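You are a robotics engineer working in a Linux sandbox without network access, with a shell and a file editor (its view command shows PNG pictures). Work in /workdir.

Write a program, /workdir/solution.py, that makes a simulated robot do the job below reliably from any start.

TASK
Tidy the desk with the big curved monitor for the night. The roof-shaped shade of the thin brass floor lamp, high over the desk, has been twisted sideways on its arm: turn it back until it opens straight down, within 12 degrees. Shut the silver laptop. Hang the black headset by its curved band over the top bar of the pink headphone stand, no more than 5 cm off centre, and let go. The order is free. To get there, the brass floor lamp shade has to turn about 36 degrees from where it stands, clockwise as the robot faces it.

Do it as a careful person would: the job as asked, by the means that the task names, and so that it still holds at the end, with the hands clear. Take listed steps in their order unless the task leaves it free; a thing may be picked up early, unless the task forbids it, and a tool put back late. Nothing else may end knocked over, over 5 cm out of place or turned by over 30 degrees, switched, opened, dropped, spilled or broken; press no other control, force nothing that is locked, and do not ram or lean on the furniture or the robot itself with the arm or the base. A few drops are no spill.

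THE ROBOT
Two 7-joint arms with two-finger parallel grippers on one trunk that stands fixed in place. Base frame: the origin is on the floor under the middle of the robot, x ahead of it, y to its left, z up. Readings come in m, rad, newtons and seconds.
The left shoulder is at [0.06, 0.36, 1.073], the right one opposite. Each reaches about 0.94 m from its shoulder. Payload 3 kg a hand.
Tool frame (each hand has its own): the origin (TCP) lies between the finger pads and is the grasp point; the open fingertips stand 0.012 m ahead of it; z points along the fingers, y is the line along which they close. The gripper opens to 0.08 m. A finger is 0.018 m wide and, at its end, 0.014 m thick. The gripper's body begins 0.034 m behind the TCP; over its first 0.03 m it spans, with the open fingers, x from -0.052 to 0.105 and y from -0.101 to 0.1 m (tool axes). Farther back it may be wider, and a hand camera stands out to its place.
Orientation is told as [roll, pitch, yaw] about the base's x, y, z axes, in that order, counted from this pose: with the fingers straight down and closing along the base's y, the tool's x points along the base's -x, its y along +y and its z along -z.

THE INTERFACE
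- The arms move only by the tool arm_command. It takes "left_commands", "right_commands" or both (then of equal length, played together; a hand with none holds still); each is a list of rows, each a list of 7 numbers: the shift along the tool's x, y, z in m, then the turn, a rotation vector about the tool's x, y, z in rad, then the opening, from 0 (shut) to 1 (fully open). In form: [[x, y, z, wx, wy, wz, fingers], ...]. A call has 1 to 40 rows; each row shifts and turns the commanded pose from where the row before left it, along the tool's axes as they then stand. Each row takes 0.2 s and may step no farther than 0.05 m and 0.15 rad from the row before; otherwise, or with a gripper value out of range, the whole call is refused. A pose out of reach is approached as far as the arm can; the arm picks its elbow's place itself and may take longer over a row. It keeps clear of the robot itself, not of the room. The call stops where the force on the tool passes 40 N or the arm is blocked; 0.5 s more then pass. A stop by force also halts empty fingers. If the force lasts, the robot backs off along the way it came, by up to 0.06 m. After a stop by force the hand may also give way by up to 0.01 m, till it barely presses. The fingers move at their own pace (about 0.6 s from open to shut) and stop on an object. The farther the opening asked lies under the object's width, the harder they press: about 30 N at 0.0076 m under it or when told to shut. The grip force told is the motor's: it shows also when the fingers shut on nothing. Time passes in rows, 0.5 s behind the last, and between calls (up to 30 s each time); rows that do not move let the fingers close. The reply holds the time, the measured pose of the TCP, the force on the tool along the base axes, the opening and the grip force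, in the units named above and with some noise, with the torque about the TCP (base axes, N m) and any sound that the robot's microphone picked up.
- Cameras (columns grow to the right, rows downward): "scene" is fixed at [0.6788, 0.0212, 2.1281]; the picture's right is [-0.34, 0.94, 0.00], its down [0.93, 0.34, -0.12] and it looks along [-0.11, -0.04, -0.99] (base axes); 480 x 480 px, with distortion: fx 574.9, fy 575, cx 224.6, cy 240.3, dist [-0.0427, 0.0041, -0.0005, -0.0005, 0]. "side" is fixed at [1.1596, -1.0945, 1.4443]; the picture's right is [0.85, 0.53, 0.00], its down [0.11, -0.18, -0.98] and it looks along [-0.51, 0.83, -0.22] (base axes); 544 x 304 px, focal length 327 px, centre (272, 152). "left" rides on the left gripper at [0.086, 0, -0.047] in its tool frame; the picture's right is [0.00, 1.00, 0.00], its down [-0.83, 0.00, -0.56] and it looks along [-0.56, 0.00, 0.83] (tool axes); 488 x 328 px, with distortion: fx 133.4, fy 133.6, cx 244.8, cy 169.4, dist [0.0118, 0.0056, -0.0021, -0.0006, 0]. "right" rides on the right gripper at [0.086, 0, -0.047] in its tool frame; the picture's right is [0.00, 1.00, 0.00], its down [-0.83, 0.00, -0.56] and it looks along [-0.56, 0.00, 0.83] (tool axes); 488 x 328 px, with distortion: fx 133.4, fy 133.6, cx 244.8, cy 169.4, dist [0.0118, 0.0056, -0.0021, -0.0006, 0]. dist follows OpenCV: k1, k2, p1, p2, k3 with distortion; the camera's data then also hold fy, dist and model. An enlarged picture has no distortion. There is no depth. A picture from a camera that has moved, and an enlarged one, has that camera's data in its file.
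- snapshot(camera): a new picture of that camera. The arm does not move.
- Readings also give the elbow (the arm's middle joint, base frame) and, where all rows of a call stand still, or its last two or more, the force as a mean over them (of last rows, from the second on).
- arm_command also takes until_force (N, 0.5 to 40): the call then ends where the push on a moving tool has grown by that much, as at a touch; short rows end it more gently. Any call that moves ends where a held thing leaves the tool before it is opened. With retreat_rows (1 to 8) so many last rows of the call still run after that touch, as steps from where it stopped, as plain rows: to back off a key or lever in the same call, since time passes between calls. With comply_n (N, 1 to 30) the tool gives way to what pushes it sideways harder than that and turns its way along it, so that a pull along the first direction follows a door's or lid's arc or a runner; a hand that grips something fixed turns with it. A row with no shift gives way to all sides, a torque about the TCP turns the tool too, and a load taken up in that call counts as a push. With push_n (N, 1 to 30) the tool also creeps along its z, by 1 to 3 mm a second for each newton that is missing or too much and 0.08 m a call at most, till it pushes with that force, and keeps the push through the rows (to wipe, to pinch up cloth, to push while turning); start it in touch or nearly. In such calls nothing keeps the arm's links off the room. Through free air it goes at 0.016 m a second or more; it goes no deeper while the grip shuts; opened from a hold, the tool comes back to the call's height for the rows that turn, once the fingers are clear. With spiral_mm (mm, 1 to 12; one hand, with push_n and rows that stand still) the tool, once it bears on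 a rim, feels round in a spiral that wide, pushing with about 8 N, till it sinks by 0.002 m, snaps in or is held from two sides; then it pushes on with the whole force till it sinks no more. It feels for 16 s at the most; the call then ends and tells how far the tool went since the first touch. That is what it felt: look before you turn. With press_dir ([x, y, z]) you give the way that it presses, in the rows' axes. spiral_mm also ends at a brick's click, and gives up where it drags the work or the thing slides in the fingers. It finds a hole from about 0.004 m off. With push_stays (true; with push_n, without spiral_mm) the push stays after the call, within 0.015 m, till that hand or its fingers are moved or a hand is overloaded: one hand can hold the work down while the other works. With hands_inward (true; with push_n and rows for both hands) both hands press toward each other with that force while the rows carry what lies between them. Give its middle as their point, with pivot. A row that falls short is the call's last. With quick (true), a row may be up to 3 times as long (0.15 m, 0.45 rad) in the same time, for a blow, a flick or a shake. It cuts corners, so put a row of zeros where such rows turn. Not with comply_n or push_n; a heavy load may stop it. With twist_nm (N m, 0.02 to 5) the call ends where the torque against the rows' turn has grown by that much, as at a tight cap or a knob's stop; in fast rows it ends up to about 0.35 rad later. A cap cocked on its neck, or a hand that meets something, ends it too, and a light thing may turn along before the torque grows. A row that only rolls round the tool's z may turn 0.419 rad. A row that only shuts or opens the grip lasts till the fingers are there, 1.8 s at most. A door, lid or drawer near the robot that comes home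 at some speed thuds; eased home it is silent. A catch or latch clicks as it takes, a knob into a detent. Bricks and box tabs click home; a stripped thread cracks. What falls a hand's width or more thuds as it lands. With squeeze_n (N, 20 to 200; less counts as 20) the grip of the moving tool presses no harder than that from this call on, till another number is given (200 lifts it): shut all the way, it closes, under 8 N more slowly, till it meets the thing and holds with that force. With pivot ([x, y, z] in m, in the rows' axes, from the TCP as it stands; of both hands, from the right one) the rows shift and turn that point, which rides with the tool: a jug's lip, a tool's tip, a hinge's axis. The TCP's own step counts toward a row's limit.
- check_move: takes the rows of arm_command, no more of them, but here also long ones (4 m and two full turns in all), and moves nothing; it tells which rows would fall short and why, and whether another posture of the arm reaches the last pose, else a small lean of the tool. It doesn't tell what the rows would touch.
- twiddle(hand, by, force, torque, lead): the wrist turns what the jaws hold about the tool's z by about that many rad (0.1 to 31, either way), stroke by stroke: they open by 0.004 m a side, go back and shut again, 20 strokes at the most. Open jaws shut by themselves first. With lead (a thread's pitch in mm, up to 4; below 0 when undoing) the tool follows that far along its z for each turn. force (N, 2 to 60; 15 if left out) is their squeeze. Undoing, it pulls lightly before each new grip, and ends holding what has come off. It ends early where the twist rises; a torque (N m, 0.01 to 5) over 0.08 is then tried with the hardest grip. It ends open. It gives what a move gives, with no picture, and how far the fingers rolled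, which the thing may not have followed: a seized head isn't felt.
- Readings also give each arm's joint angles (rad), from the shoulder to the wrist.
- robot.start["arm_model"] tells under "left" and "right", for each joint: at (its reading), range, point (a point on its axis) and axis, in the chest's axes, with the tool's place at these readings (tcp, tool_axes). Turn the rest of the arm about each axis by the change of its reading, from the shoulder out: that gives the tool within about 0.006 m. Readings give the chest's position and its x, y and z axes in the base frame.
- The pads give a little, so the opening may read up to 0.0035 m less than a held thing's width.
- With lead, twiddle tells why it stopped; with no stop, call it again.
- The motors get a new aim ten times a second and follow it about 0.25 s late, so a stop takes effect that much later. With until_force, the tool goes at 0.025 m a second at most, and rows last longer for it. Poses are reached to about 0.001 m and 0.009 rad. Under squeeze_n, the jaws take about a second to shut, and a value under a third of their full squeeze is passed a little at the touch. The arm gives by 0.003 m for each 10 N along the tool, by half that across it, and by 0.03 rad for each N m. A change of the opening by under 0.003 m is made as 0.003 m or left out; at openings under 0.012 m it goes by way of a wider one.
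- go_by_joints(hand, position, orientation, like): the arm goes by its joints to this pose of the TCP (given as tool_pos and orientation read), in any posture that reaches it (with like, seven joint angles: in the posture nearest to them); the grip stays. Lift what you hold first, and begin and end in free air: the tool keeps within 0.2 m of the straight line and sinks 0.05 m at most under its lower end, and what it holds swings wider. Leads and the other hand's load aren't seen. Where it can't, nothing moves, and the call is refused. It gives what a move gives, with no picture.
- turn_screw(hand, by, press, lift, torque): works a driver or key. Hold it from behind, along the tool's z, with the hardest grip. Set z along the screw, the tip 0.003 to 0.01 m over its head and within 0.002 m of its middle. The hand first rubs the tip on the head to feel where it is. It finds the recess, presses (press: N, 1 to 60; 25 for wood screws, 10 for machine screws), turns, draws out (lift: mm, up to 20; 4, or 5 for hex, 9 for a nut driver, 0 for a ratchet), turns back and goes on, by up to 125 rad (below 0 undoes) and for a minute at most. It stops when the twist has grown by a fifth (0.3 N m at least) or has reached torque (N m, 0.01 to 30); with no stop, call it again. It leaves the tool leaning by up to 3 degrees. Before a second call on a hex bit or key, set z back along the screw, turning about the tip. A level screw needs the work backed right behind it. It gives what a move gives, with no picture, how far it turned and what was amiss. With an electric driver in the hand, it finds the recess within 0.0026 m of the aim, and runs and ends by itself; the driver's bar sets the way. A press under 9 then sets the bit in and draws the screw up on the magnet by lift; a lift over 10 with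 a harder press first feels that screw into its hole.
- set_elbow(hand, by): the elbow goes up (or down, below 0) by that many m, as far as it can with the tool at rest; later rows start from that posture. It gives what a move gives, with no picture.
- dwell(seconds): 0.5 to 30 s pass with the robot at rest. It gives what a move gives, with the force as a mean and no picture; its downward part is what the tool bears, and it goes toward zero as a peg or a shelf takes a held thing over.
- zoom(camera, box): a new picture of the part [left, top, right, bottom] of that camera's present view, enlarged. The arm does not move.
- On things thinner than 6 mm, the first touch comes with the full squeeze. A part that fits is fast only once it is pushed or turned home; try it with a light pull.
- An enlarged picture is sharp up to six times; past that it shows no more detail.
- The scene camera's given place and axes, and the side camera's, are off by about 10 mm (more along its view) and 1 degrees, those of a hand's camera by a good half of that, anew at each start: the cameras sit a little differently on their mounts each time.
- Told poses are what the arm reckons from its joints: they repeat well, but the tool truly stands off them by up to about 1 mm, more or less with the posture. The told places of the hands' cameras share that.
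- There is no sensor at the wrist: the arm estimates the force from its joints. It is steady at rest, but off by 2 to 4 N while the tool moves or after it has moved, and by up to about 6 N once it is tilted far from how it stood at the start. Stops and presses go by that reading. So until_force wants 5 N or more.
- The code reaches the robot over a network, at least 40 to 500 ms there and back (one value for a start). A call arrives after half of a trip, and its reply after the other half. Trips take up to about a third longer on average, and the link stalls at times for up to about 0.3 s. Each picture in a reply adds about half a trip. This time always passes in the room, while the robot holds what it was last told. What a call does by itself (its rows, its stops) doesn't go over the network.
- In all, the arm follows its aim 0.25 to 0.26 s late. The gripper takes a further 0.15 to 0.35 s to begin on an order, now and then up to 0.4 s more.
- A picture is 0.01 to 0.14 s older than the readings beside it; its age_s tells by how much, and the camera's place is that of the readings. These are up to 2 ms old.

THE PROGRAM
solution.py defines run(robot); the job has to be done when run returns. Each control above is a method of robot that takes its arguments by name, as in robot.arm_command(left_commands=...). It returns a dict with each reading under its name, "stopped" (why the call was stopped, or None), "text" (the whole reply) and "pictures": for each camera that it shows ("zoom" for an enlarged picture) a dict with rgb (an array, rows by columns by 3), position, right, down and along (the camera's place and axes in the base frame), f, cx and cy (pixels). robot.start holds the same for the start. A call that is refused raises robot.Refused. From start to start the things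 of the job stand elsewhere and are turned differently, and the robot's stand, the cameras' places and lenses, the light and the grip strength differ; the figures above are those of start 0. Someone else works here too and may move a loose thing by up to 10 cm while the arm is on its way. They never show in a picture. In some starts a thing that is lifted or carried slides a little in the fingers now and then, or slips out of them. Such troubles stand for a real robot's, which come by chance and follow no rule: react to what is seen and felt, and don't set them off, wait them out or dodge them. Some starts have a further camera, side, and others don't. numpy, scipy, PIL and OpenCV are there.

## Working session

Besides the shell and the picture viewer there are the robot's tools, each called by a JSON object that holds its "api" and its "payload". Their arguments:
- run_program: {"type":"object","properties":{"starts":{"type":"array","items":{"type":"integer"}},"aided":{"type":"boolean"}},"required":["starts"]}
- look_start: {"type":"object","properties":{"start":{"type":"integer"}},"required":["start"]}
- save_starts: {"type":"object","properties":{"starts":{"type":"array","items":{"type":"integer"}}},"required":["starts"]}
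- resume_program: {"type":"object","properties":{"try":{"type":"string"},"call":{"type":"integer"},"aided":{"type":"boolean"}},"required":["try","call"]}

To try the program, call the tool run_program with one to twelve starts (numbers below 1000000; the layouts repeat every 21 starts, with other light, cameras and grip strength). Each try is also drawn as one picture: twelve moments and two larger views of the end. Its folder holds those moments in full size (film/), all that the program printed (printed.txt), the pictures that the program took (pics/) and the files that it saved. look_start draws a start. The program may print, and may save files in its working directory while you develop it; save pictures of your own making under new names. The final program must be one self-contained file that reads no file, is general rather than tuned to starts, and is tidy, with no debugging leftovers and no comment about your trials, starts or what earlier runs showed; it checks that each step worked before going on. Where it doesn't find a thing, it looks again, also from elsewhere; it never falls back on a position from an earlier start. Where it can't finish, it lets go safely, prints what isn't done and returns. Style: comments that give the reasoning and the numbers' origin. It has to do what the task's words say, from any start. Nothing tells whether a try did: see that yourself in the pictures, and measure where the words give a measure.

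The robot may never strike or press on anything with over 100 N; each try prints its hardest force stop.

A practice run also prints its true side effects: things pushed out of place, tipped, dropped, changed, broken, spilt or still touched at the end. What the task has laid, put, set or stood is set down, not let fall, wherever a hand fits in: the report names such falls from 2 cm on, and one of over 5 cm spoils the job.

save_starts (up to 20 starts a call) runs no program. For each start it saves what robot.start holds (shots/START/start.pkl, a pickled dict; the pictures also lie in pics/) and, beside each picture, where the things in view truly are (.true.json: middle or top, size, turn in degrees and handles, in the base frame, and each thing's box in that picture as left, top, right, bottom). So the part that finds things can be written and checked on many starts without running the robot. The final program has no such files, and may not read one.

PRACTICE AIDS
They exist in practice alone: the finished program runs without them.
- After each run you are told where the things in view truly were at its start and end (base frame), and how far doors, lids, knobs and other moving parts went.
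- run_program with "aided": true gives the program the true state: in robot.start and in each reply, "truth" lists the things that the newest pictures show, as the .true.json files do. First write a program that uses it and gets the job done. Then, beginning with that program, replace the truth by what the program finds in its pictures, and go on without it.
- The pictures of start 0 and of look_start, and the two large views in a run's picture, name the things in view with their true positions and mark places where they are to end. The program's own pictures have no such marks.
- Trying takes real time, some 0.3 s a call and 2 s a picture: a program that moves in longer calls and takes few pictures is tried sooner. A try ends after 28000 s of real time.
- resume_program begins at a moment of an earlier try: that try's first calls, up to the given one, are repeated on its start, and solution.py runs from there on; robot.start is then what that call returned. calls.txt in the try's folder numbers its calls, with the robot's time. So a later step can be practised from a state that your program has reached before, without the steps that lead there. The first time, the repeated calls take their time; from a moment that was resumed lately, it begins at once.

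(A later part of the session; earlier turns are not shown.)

View /workdir/view/scene0.png

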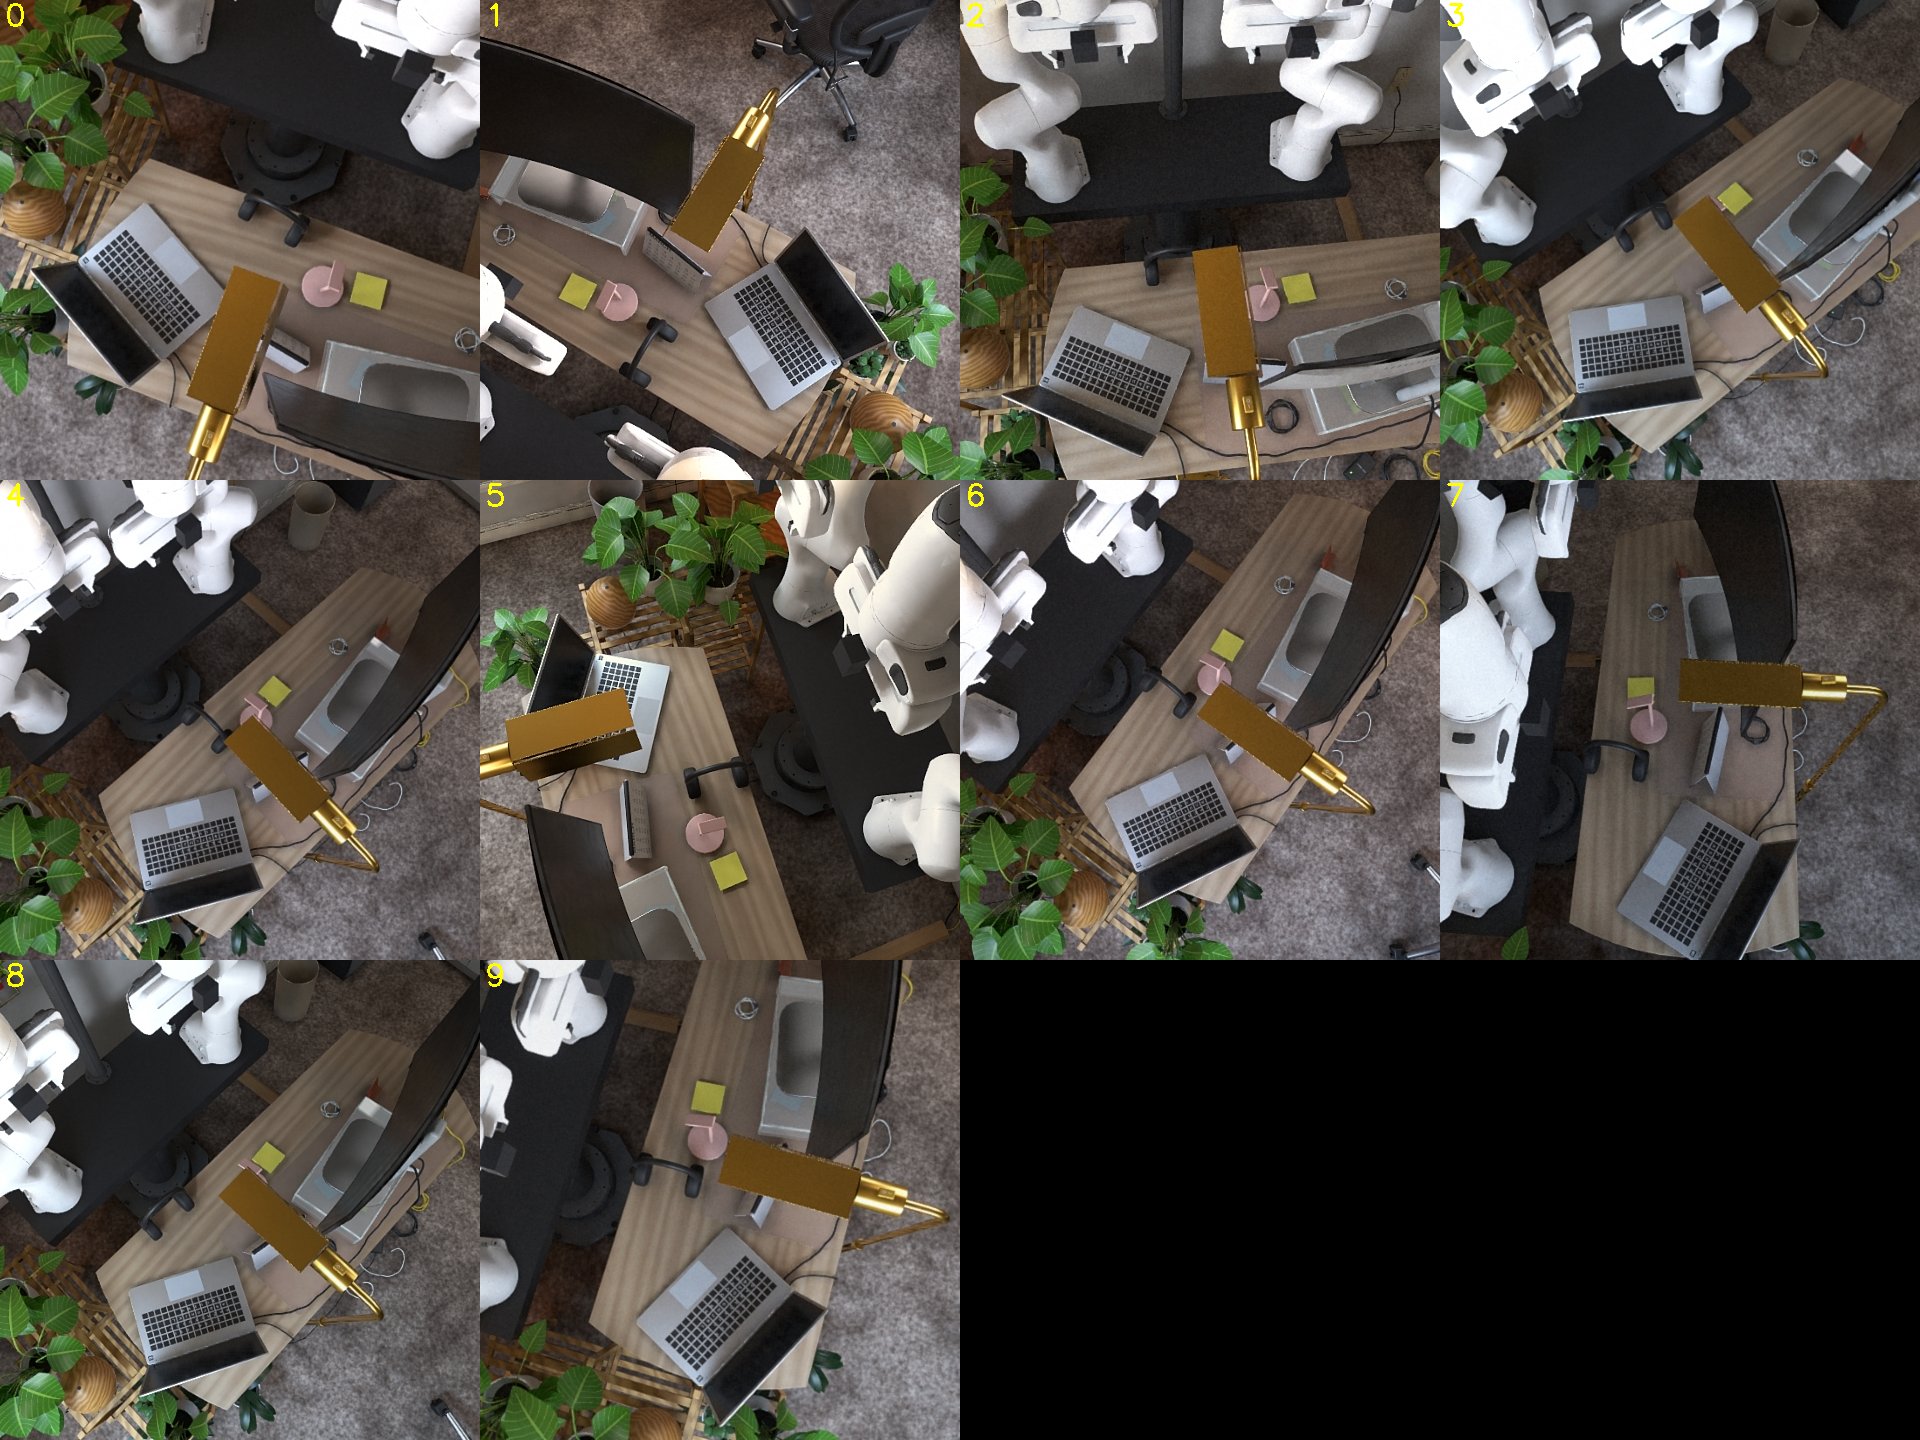

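View /workdir/view/scene1.png

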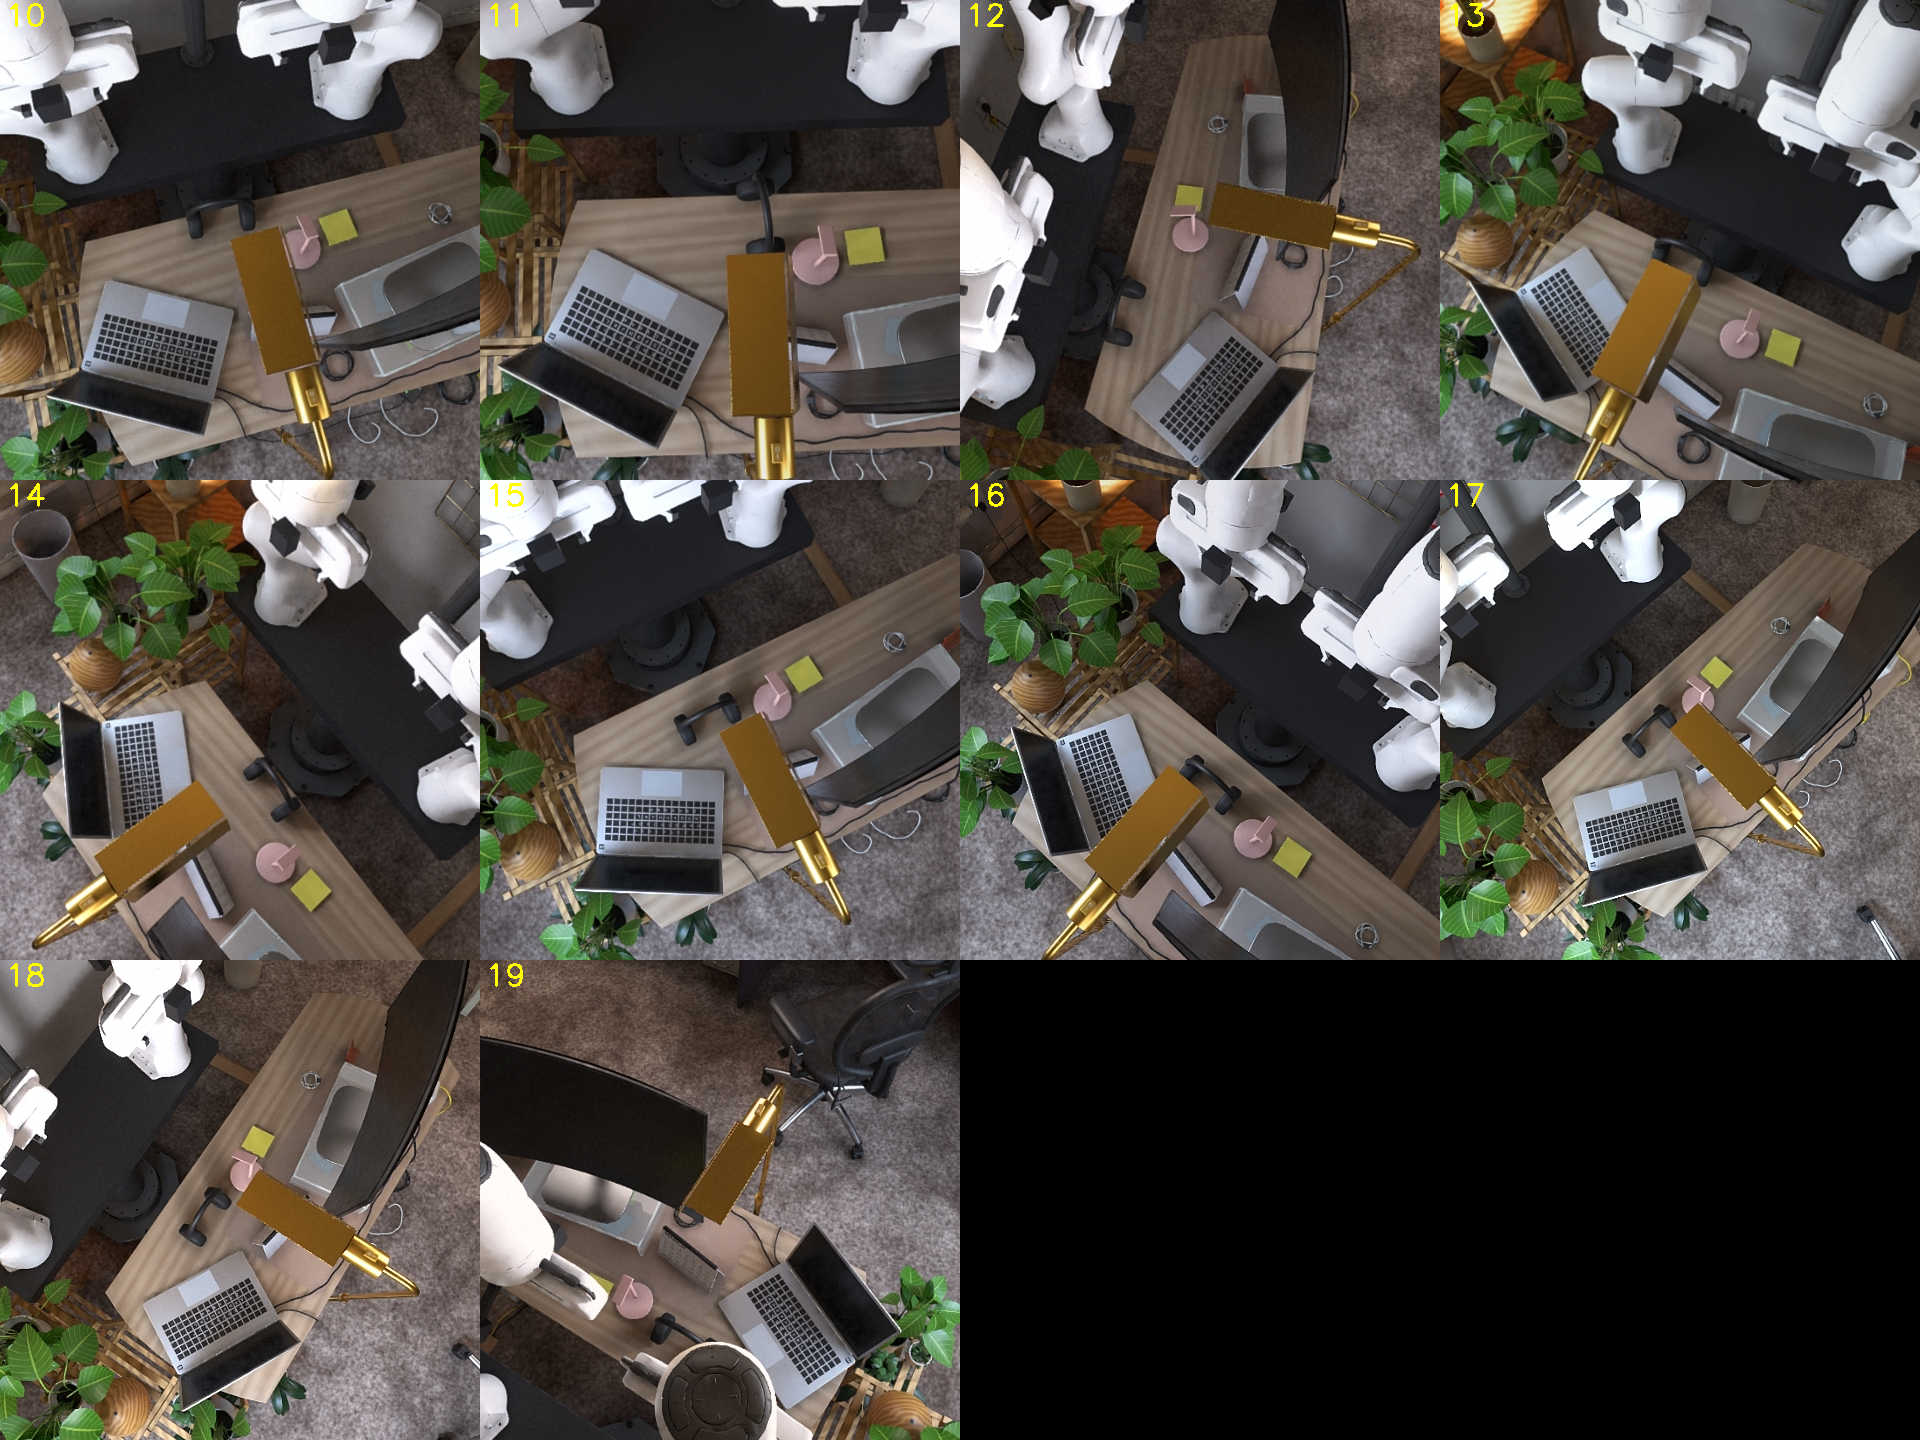

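```bash
cd /workdir; python3 -c "
import pickle,cv2
import numpy as np
for cam in ['side','left','right']:
  ims=[]
  for i in range(12):
    s=pickle.load(open(f'shots/{i}/start.pkl','rb'))
    im=s['pictures'][cam]['rgb'][:,:,::-1].copy()
    cv2.putText(im,str(i),(5,25),0,1,(0,255,255),2)
    ims.append(im)
    p=s['pictures'][cam]
    if cam!='right': print(cam,i,im.shape,p['position'],p['along'],p['f'],p['cx'],p['cy'],p.get('dist'),p.get('model'))
  cv2.imwrite(f'view/{cam}.png',np.vstack([np.hstack(ims[r*3:r*3+3]) for r in range(4)]))
"

```

```text
side 0 (304, 544, 3) [ 1.1596 -1.0945  1.4443] [-0.5136  0.8306 -0.2151] 327.3 272.0 152.0 None None
side 1 (304, 544, 3) [0.5928 0.8232 1.5423] [-0.1676 -0.9187 -0.3576] 247.7 272.0 152.0 None None
side 2 (304, 544, 3) [ 0.2166 -0.887   1.4777] [ 0.3564  0.8883 -0.2895] 265.8 272.0 152.0 None None
side 3 (304, 544, 3) [0.2489 1.4621 1.817 ] [ 0.0984 -0.9208 -0.3773] 417.6 272.0 152.0 None None
side 4 (304, 544, 3) [-0.0573  0.9888  1.5334] [ 0.4502 -0.8499 -0.274 ] 341.4 272.0 152.0 None None
side 5 (304, 544, 3) [0.0151 0.7111 1.5004] [ 0.5185 -0.7879 -0.3323] 245.0 272.0 152.0 None None
side 6 (304, 544, 3) [ 0.9352 -0.8447  1.3932] [-0.4827  0.839  -0.2513] 223.4 272.0 152.0 None None
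side 7 (304, 544, 3) [ 0.642  -1.0408  1.3361] [-0.1748  0.9672 -0.1841] 239.2 272.0 152.0 None None
side 8 (304, 544, 3) [ 0.966  -0.9079  1.4515] [-0.5141  0.799  -0.3119] 220.7 272.0 152.0 None None
side 9 (304, 544, 3) [ 0.9586 -0.8729  1.4267] [-0.4966  0.8196 -0.2856] 222.3 272.0 152.0 None None
side 10 (304, 544, 3) [0.0052 1.052  1.5746] [ 0.3287 -0.8936 -0.3057] 339.7 272.0 152.0 None None
side 11 (304, 544, 3) [0.0919 0.78   1.3752] [ 0.404  -0.8894 -0.2141] 242.0 272.0 152.0 None None
left 0 (328, 488, 3) [0.2264 0.1221 1.5289] [ 5.617e-01  4.000e-04 -8.273e-01] 133.4 244.8 169.4 [ 0.0118  0.0056 -0.0021 -0.0006  0.    ] radial
left 1 (328, 488, 3) [0.2304 0.1145 1.5288] [ 0.561   0.0018 -0.8277] 133.4 244.8 169.4 [ 0.0118  0.0056 -0.0021 -0.0006  0.    ] radial
left 2 (328, 488, 3) [0.2262 0.1253 1.5285] [ 0.5637 -0.0013 -0.826 ] 133.4 244.8 169.4 [ 0.0118  0.0056 -0.0021 -0.0006  0.    ] radial
left 3 (328, 488, 3) [0.2434 0.0655 1.5289] [ 5.638e-01 -7.000e-04 -8.259e-01] 133.4 244.8 169.4 [ 0.0118  0.0056 -0.0021 -0.0006  0.    ] radial
left 4 (328, 488, 3) [0.2457 0.0556 1.5284] [ 0.5627  0.0009 -0.8266] 133.4 244.8 169.4 [ 0.0118  0.0056 -0.0021 -0.0006  0.    ] radial
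left 5 (328, 488, 3) [0.217  0.1439 1.552 ] [ 0.5617 -0.0014 -0.8273] 133.4 244.8 169.4 [ 0.0118  0.0056 -0.0021 -0.0006  0.    ] radial
left 6 (328, 488, 3) [0.2303 0.1125 1.5287] [ 5.623e-01 -6.000e-04 -8.269e-01] 133.4 244.8 169.4 [ 0.0118  0.0056 -0.0021 -0.0006  0.    ] radial
left 7 (328, 488, 3) [0.243  0.0681 1.5288] [ 5.624e-01  6.000e-04 -8.269e-01] 133.4 244.8 169.4 [ 0.0118  0.0056 -0.0021 -0.0006  0.    ] radial
left 8 (328, 488, 3) [0.2499 0.0249 1.5272] [ 5.622e-01 -5.000e-04 -8.270e-01] 133.4 244.8 169.4 [ 0.0118  0.0056 -0.0021 -0.0006  0.    ] radial
left 9 (328, 488, 3) [0.2448 0.0609 1.5285] [ 0.5606  0.0009 -0.8281] 133.4 244.8 169.4 [ 0.0118  0.0056 -0.0021 -0.0006  0.    ] radial
left 10 (328, 488, 3) [0.244  0.0661 1.5288] [ 5.618e-01  3.000e-04 -8.273e-01] 133.4 244.8 169.4 [ 0.0118  0.0056 -0.0021 -0.0006  0.    ] radial
left 11 (328, 488, 3) [0.2311 0.1098 1.5288] [ 0.5623  0.0012 -0.827 ] 133.4 244.8 169.4 [ 0.0118  0.0056 -0.0021 -0.0006  0.    ] radial
```

View /workdir/view/side.png

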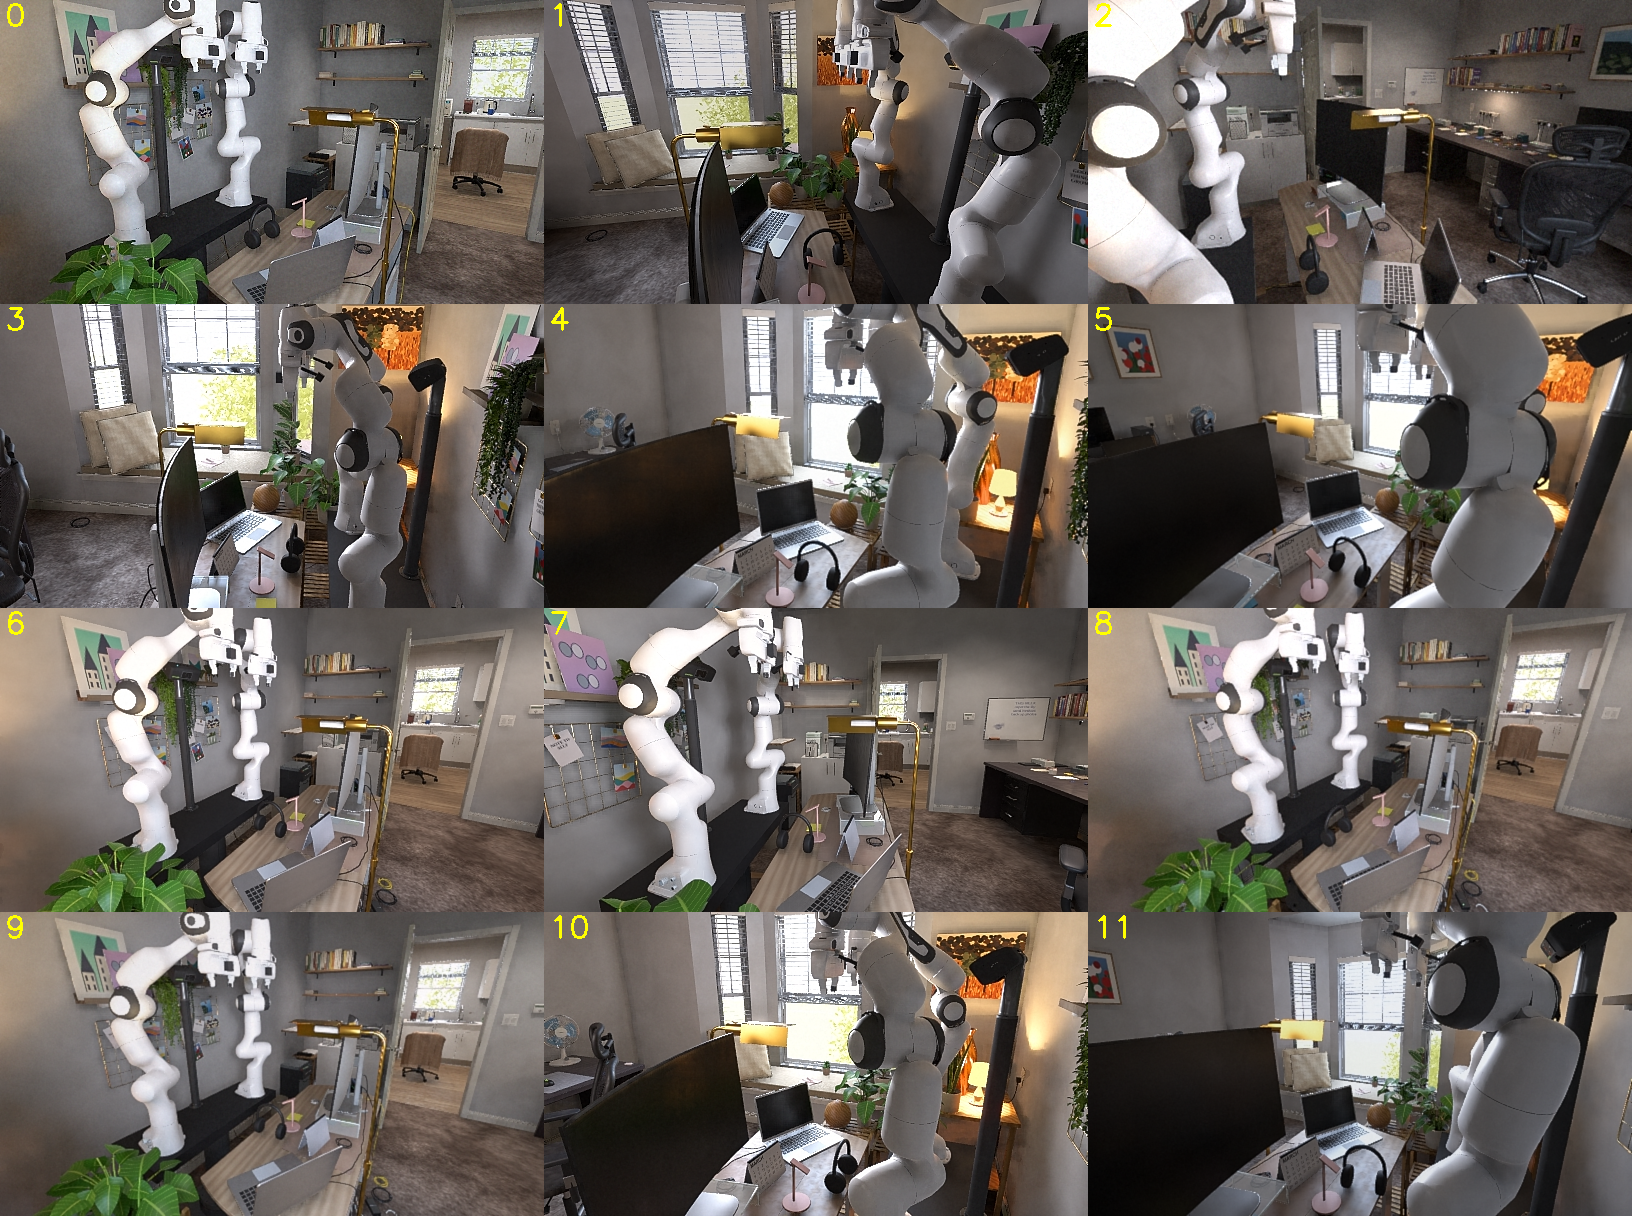

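View /workdir/view/left.png

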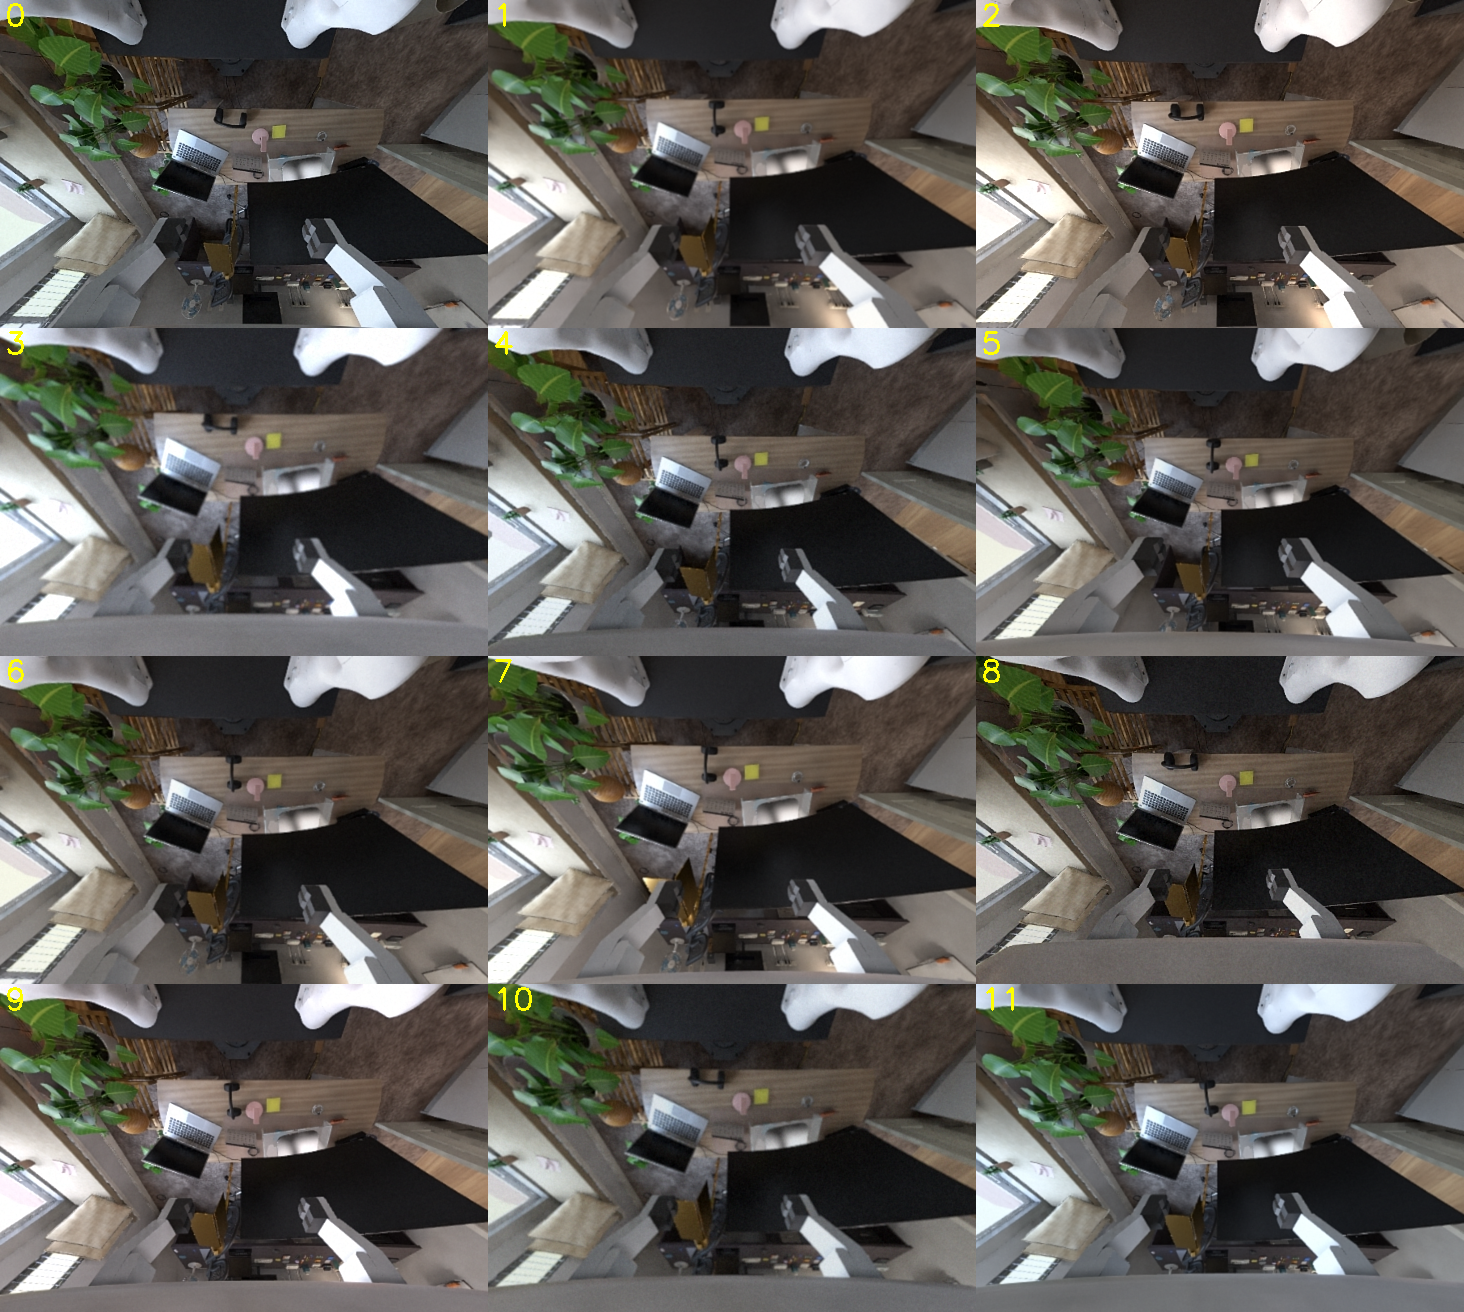

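```bash
cd /workdir; cat > solution.py <<'EOF'
import numpy as np, pickle
def run(robot):
    for cam, box in [('scene',[170,250,300,480]),('scene',[225,175,325,255]),('scene',[290,245,360,315]),('scene',[20,190,240,400]),
                     ('side',[290,90,410,140]),('side',[235,185,335,260]),('side',[225,225,375,304]),
                     ('left',[195,205,255,290]),('left',[205,95,295,160]),('right',[275,230,335,290])]:
        r = robot.zoom(camera=cam, box=box)
        p = r['pictures']['zoom']
        print(cam, box, list(r['pictures']), {k:(v.shape if k=='rgb' else v) for k,v in p.items()})
    print(r['text']); print(r.keys())
    r = robot.arm_command(left_commands=[[0,0,0.01,0,0,0,1]]*2)
    print(r['text']); print(r.keys(), list(r['pictures']))
    r = robot.check_move(left_commands=[[-0.3,0,0.3,0,0,0,1],[-1.3,0,0.3,0,0,0,1]])
    print(r)
    print([m for m in dir(robot) if not m.startswith('_')])
EOF
```

```text
(no output)
```

{"api": "run_program", "payload": {"starts": [0], "aided": true}}

```text
start 0: the program ran to its end; ended at 5 s after 12 calls; force stops 0; side effects: none; picture: runs/002_start0/film.png
truly, at the start (base frame, m): brass floor lamp shade middle [0.711, 0.067, 1.32], turned to -36.0 degrees (shut -40.0, open 40.0); silver laptop lid middle [0.785, -0.242, 0.844], turned to 104.1 degrees (shut 0.0, open 130.0); headset middle [0.417, 0.048, 0.813], turned -9.0 degrees; headphone stand middle [0.528, 0.22, 0.812], turned -90.0 degrees
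truly, at the end (base frame, m): brass floor lamp shade middle [0.711, 0.067, 1.32], turned to -36.0 degrees (shut -40.0, open 40.0); silver laptop lid middle [0.785, -0.242, 0.844], turned to 104.1 degrees (shut 0.0, open 130.0); headset middle [0.417, 0.048, 0.813], turned -9.0 degrees; headphone stand middle [0.528, 0.22, 0.812], turned -90.0 degrees
truly, parts that move: brass floor lamp shade turns from -40 (shut) to 40 (open) degrees: -36 at the start, -36 to -36 on the way, -36 at the end; silver laptop lid turns from 0 (shut) to 130 (open) degrees: 104.1 at the start, 104.1 to 104.1 on the way, 104.1 at the end
7.1, 'cy': -333.8, 'age_s': 0.049, 'rgb': (327, 488, 3)}
5.54 times; it has an f, cx and cy of its own
dict_keys(['stopped', 'text', '5.54 times; it has an f, cx and cy of its own', 'truth', 'pictures'])
time: 4.5
left_tool_pos: [0.313, 0.1224, 1.4608]
left_orientation: [0.002, 0.002, -0.002]
left_contact_force: [1.6, -0.4, -1.1]
left_moment: [-0.22, 0.19, 0.06]
left_finger_gap: 0.0801
left_grasp_force: 0.1
left_joint angles: [0.503, -0.344, 0.161, 1.363, 0.063, 2.119, 0.684]
left_elbow: [0.028, 0.363, 1.398]
right_tool_pos: [0.2976, -0.1561, 1.4809]
right_orientation: [0.0, 0.0, 0.0]
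right_contact_force: [0.1, 0.1, -0.1]
right_moment: [0.07, -0.03, -0.03]
right_finger_gap: 0.0801
right_grasp_force: 0.0
right_joint angles: [0.524, -0.379, 0.106, 1.323, 0.049, 2.196, 0.653]
right_elbow: [0.021, -0.3731, 1.397]
left joints allow a turn about the tool's z of: [4.538, -1.571]
chest position: [0.0001, -0.0, 1.0728]
chest axes: [[1.0, 0.0, -0.0001], [0.0, 1.0, 0.0], [0.0001, 0.0, 1.0]]
dict_keys(['stopped', 'text', 'time', 'left_tool_pos', 'left_orientation', 'left_contact_force', 'left_moment', 'left_finger_gap', 'left_grasp_force', 'left_joint angles', 'left_elbow', 'right_tool_pos', 'right_orientation', 'right_contact_force', 'right_moment', 'right_finger_gap', 'right_grasp_force', 'right_joint angles', 'right_elbow', "left joints allow a turn about the tool's z of", 'chest position', 'chest axes', 'truth', 'pictures']) []
{'stopped': None, 'text': 'left hand would fall short: row 2 (row 2: the arm is stretched; short by 1.16 m and 0.0 rad; no clear posture reaches the last pose from here)', 'left hand would fall short': 'row 2 (row 2: the arm is stretched; short by 1.16 m and 0.0 rad; no clear posture reaches the last pose from here)', 'truth': [{'name': 'brass floor lamp shade', 'centre': [0.711, 0.067, 1.32], 'moves': 'turns', 'axis': [1.0, 0.0, 0.0], 'pivot': [0.802, 0.06, 1.31], 'now': -36.0, 'shut_open': [-40.0, 40.0]}, {'name': 'silver laptop lid', 'centre': [0.785, -0.242, 0.844], 'handles': [[0.809, -0.255, 0.952]], 'moves': 'turns', 'axis': [0.47, 0.88, 0.0], 'pivot': [0.759, -0.228, 0.736], 'now': 104.1, 'shut_open': [0.0, 130.0]}, {'name': 'headset', 'centre': [0.417, 0.048, 0.813], 'size': [0.084, 0.171, 0.186], 'yaw': -9.0, 'tilt': 0, 'foot_top_z': [0.72, 0.906]}, {'name': 'headphone stand', 'centre': [0.528, 0.22, 0.812], 'size': [0.104, 0.104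, 0.182], 'yaw': -90.0, 'tilt': 1, 'foot_top_z': [0.72, 0.904]}], 'pictures': {}}
['Refused', 'start']
```

```bash
cd /workdir; ls runs runs/002_start0 runs/002_start0/pics runs/002_start0/film; cat runs/002_start0/printed.txt | head -12; cat runs/002_start0/calls.txt
cat > tile.py <<'EOF'
import sys, cv2, numpy as np
def tile(files, out, cols=3, w=520, h=400, label=True):
    ims=[]
    for f in files:
        im = cv2.imread(f) if isinstance(f,str) else f
        s=min(w/im.shape[1], h/im.shape[0])
        im=cv2.resize(im,None,fx=s,fy=s,interpolation=cv2.INTER_CUBIC if s>1 else cv2.INTER_AREA)
        c=np.zeros((h,w,3),np.uint8); c[:min(h,im.shape[0]),:min(w,im.shape[1])]=im[:h,:w]
        if label and isinstance(f,str): cv2.putText(c,f.replace('runs/','').replace('/pics',''),(3,14),0,0.45,(0,255,255),1)
        ims.append(c)
    while len(ims)%cols: ims.append(np.zeros_like(ims[0]))
    cv2.imwrite(out,np.vstack([np.hstack(ims[i:i+cols]) for i in range(0,len(ims),cols)]))
if __name__=='__main__':
    out=sys.argv[1]; cols=int(sys.argv[2]); w=int(sys.argv[3]); h=int(sys.argv[4])
    tile(sys.argv[5:],out,cols,w,h)
EOF
python3 tile.py view/a.png 4 490 420 runs/002_start0/pics/*zoom*.png
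```

```text
runs:
002_start0

runs/002_start0:
calls.txt
film
film.png
pics
printed.txt
solution.py

runs/002_start0/film:
00_0s.png
01_0s.png
02_0s.png
03_0s.png
04_0s.png
05_0s.png
06_5s.png
07_5s.png
08_5s.png
09_5s.png
10_5s.png
11_5s.png

runs/002_start0/pics:
000_left.json
000_left.png
000_right.json
000_right.png
000_scene.json
000_scene.png
000_side.json
000_side.png
001_zoom.json
001_zoom.png
002_zoom.json
002_zoom.png
003_zoom.json
003_zoom.png
004_zoom.json
004_zoom.png
005_zoom.json
005_zoom.png
006_zoom.json
006_zoom.png
007_zoom.json
007_zoom.png
008_zoom.json
008_zoom.png
009_zoom.json
009_zoom.png
010_zoom.json
010_zoom.png
scene [170, 250, 300, 480] ['zoom'] {'position': array([0.6788, 0.0212, 2.1281]), 'right': array([-0.3401,  0.9404,  0.    ]), 'down': array([ 0.9333,  0.3376, -0.1222]), 'along': array([-0.1149, -0.0416, -0.9925]), 'f': 1188.9, 'cx': 218.1, 'cy': -20.2, 'age_s': 0.092, 'rgb': (480, 480, 3)}
scene [225, 175, 325, 255] ['zoom'] {'position': array([0.6788, 0.0212, 2.1281]), 'right': array([-0.3401,  0.9404,  0.    ]), 'down': array([ 0.9333,  0.3376, -0.1222]), 'along': array([-0.1149, -0.0416, -0.9925]), 'f': 2753.5, 'cx': -2.2, 'cy': 361.3, 'age_s': 0.098, 'rgb': (480, 480, 3)}
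scene [290, 245, 360, 315] ['zoom'] {'position': array([0.6788, 0.0212, 2.1281]), 'right': array([-0.3401,  0.9404,  0.    ]), 'down': array([ 0.9333,  0.3376, -0.1222]), 'along': array([-0.1149, -0.0416, -0.9925]), 'f': 3916.6, 'cx': -445.8, 'cy': -31.5, 'age_s': 0.076, 'rgb': (480, 480, 3)}
scene [20, 190, 240, 400] ['zoom'] {'position': array([0.6788, 0.0212, 2.1281]), 'right': array([-0.3401,  0.9404,  0.    ]), 'down': array([ 0.9333,  0.3376, -0.1222]), 'along': array([-0.1149, -0.0416, -0.9925]), 'f': 1244.2, 'cx': 446.5, 'cy': 120.2, 'age_s': 0.091, 'rgb': (480, 480, 3)}
side [290, 90, 410, 140] ['zoom'] {'position': array([ 1.1596, -1.0945,  1.4443]), 'right': array([0.8506, 0.5259, 0.    ]), 'down': array([ 0.1131, -0.1829, -0.9766]), 'along': array([-0.5136,  0.8306, -0.2151]), 'f': 1483.7, 'cx': -81.6, 'cy': 319.7, 'age_s': 0.086, 'rgb': (304, 544, 3)}
side [235, 185, 335, 260] ['zoom'] {'position': array([ 1.1596, -1.0945,  1.4443]), 'right': array([0.8506, 0.5259, 0.    ]), 'down': array([ 0.1131, -0.1829, -0.9766]), 'along': array([-0.5136,  0.8306, -0.2151]), 'f': 1326.6, 'cx': 219.3, 'cy': -133.8, 'age_s': 0.044, 'rgb': (304, 544, 3)}
side [225, 225, 375, 304] ['zoom'] {'position': array([ 1.1596, -1.0945,  1.4443]), 'right': array([0.8506, 0.5259, 0.    ]), 'down': array([ 0.1131, -0.1829, -0.9766]), 'along': array([-0.5136,  0.8306, -0.2151]), 'f': 1187.0, 'cx': 170.5, 'cy': -247.3, 'age_s': 0.069, 'rgb': (304, 544, 3)}
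left [195, 205, 255, 290] ['zoom'] {'position': array([0.2264, 0.1222, 1.5289]), 'right': array([1.e-04, 1.e+00, 9.e-04]), 'down': array([ 8.273e-01, -7.000e-04,  5.616e-01]), 'along': array([ 5.616e-01,  7.000e-04, -8.273e-01]), 'f': 520.3, 'cx': 320.9, 'cy': -138.6, 'age_s': 0.032, 'rgb': (327, 488, 3)}
left [205, 95, 295, 160] ['zoom'] {'position': array([0.2264, 0.1222, 1.5289]), 'right': array([2.e-04, 1.e+00, 9.e-04]), 'down': array([ 8.273e-01, -7.000e-04,  5.617e-01]), 'along': array([ 5.617e-01,  6.000e-04, -8.273e-01]), 'f': 678.7, 'cx': 217.3, 'cy': 374.8, 'age_s': 0.018, 'rgb': (327, 488, 3)}
right [275, 230, 335, 290] ['zoom'] {'position': array([ 0.2128, -0.1564,  1.5289]), 'right': array([2.e-04, 1.e+00, 6.e-04]), 'down': array([ 8.276e-01, -5.000e-04,  5.613e-01]), 'along': array([ 5.613e-01,  4.000e-04, -8.276e-01]), 'f': 738.7, 'cx': -87.1, 'cy': -333.8, 'age_s': 0.049, 'rgb': (327, 488, 3)}
5.54 times; it has an f, cx and cy of its own
dict_keys(['stopped', 'text', '5.54 times; it has an f, cx and cy of its own', 'truth', 'pictures'])
1 0.2 s zoom
2 0.5 s zoom
3 0.9 s zoom
4 1.2 s zoom
5 1.6 s zoom
6 1.9 s zoom
7 2.3 s zoom
8 2.6 s zoom
9 3.0 s zoom
10 3.3 s zoom
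11 4.5 s arm_command
12 4.7 s check_move
```

View /workdir/view/a.png

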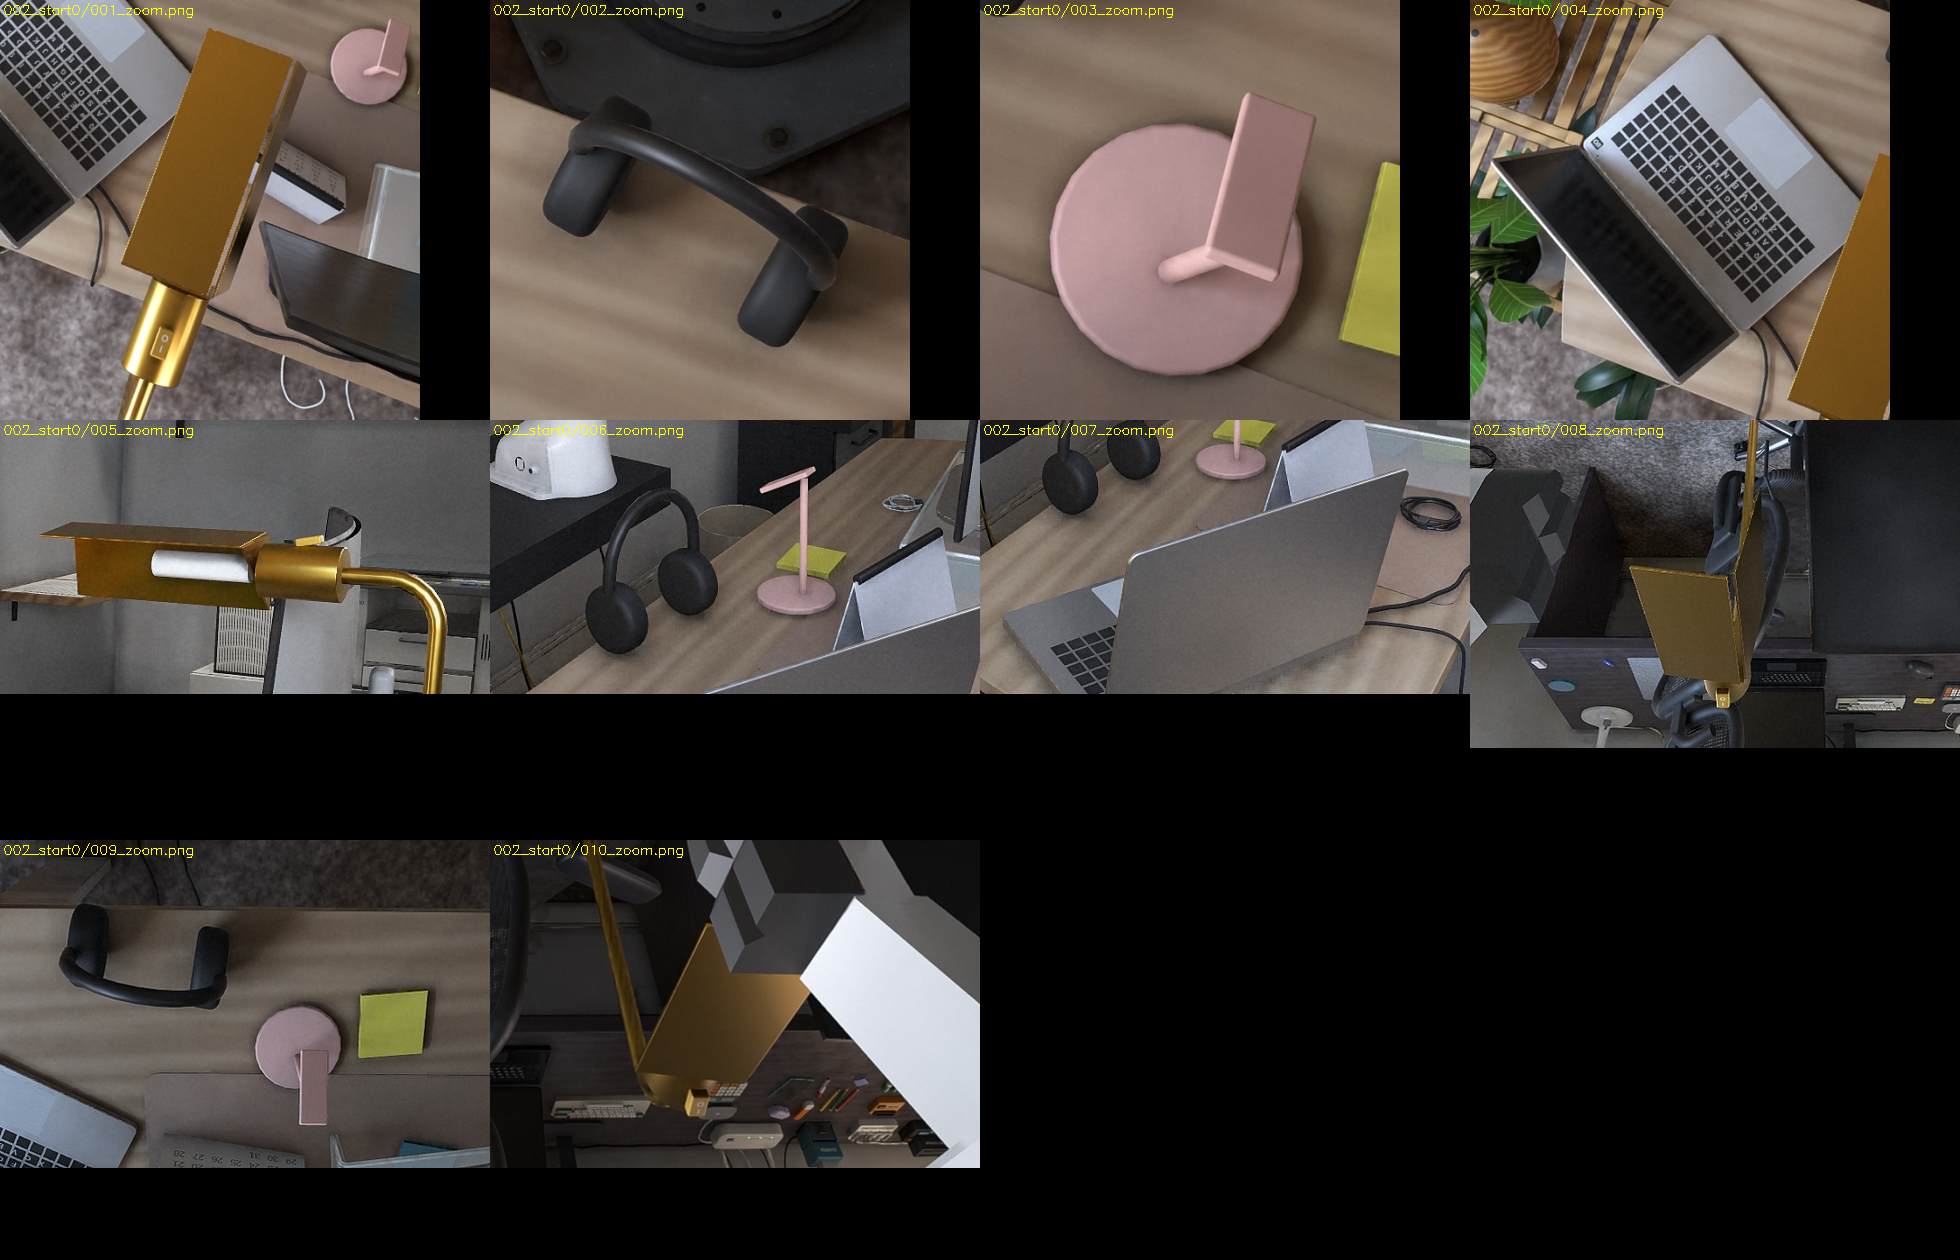

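```bash
cd /workdir; python3 tile.py view/a.png 2 900 560 runs/002_start0/pics/00{5,6,8,9}_zoom.png
```

```text
(no output)
```

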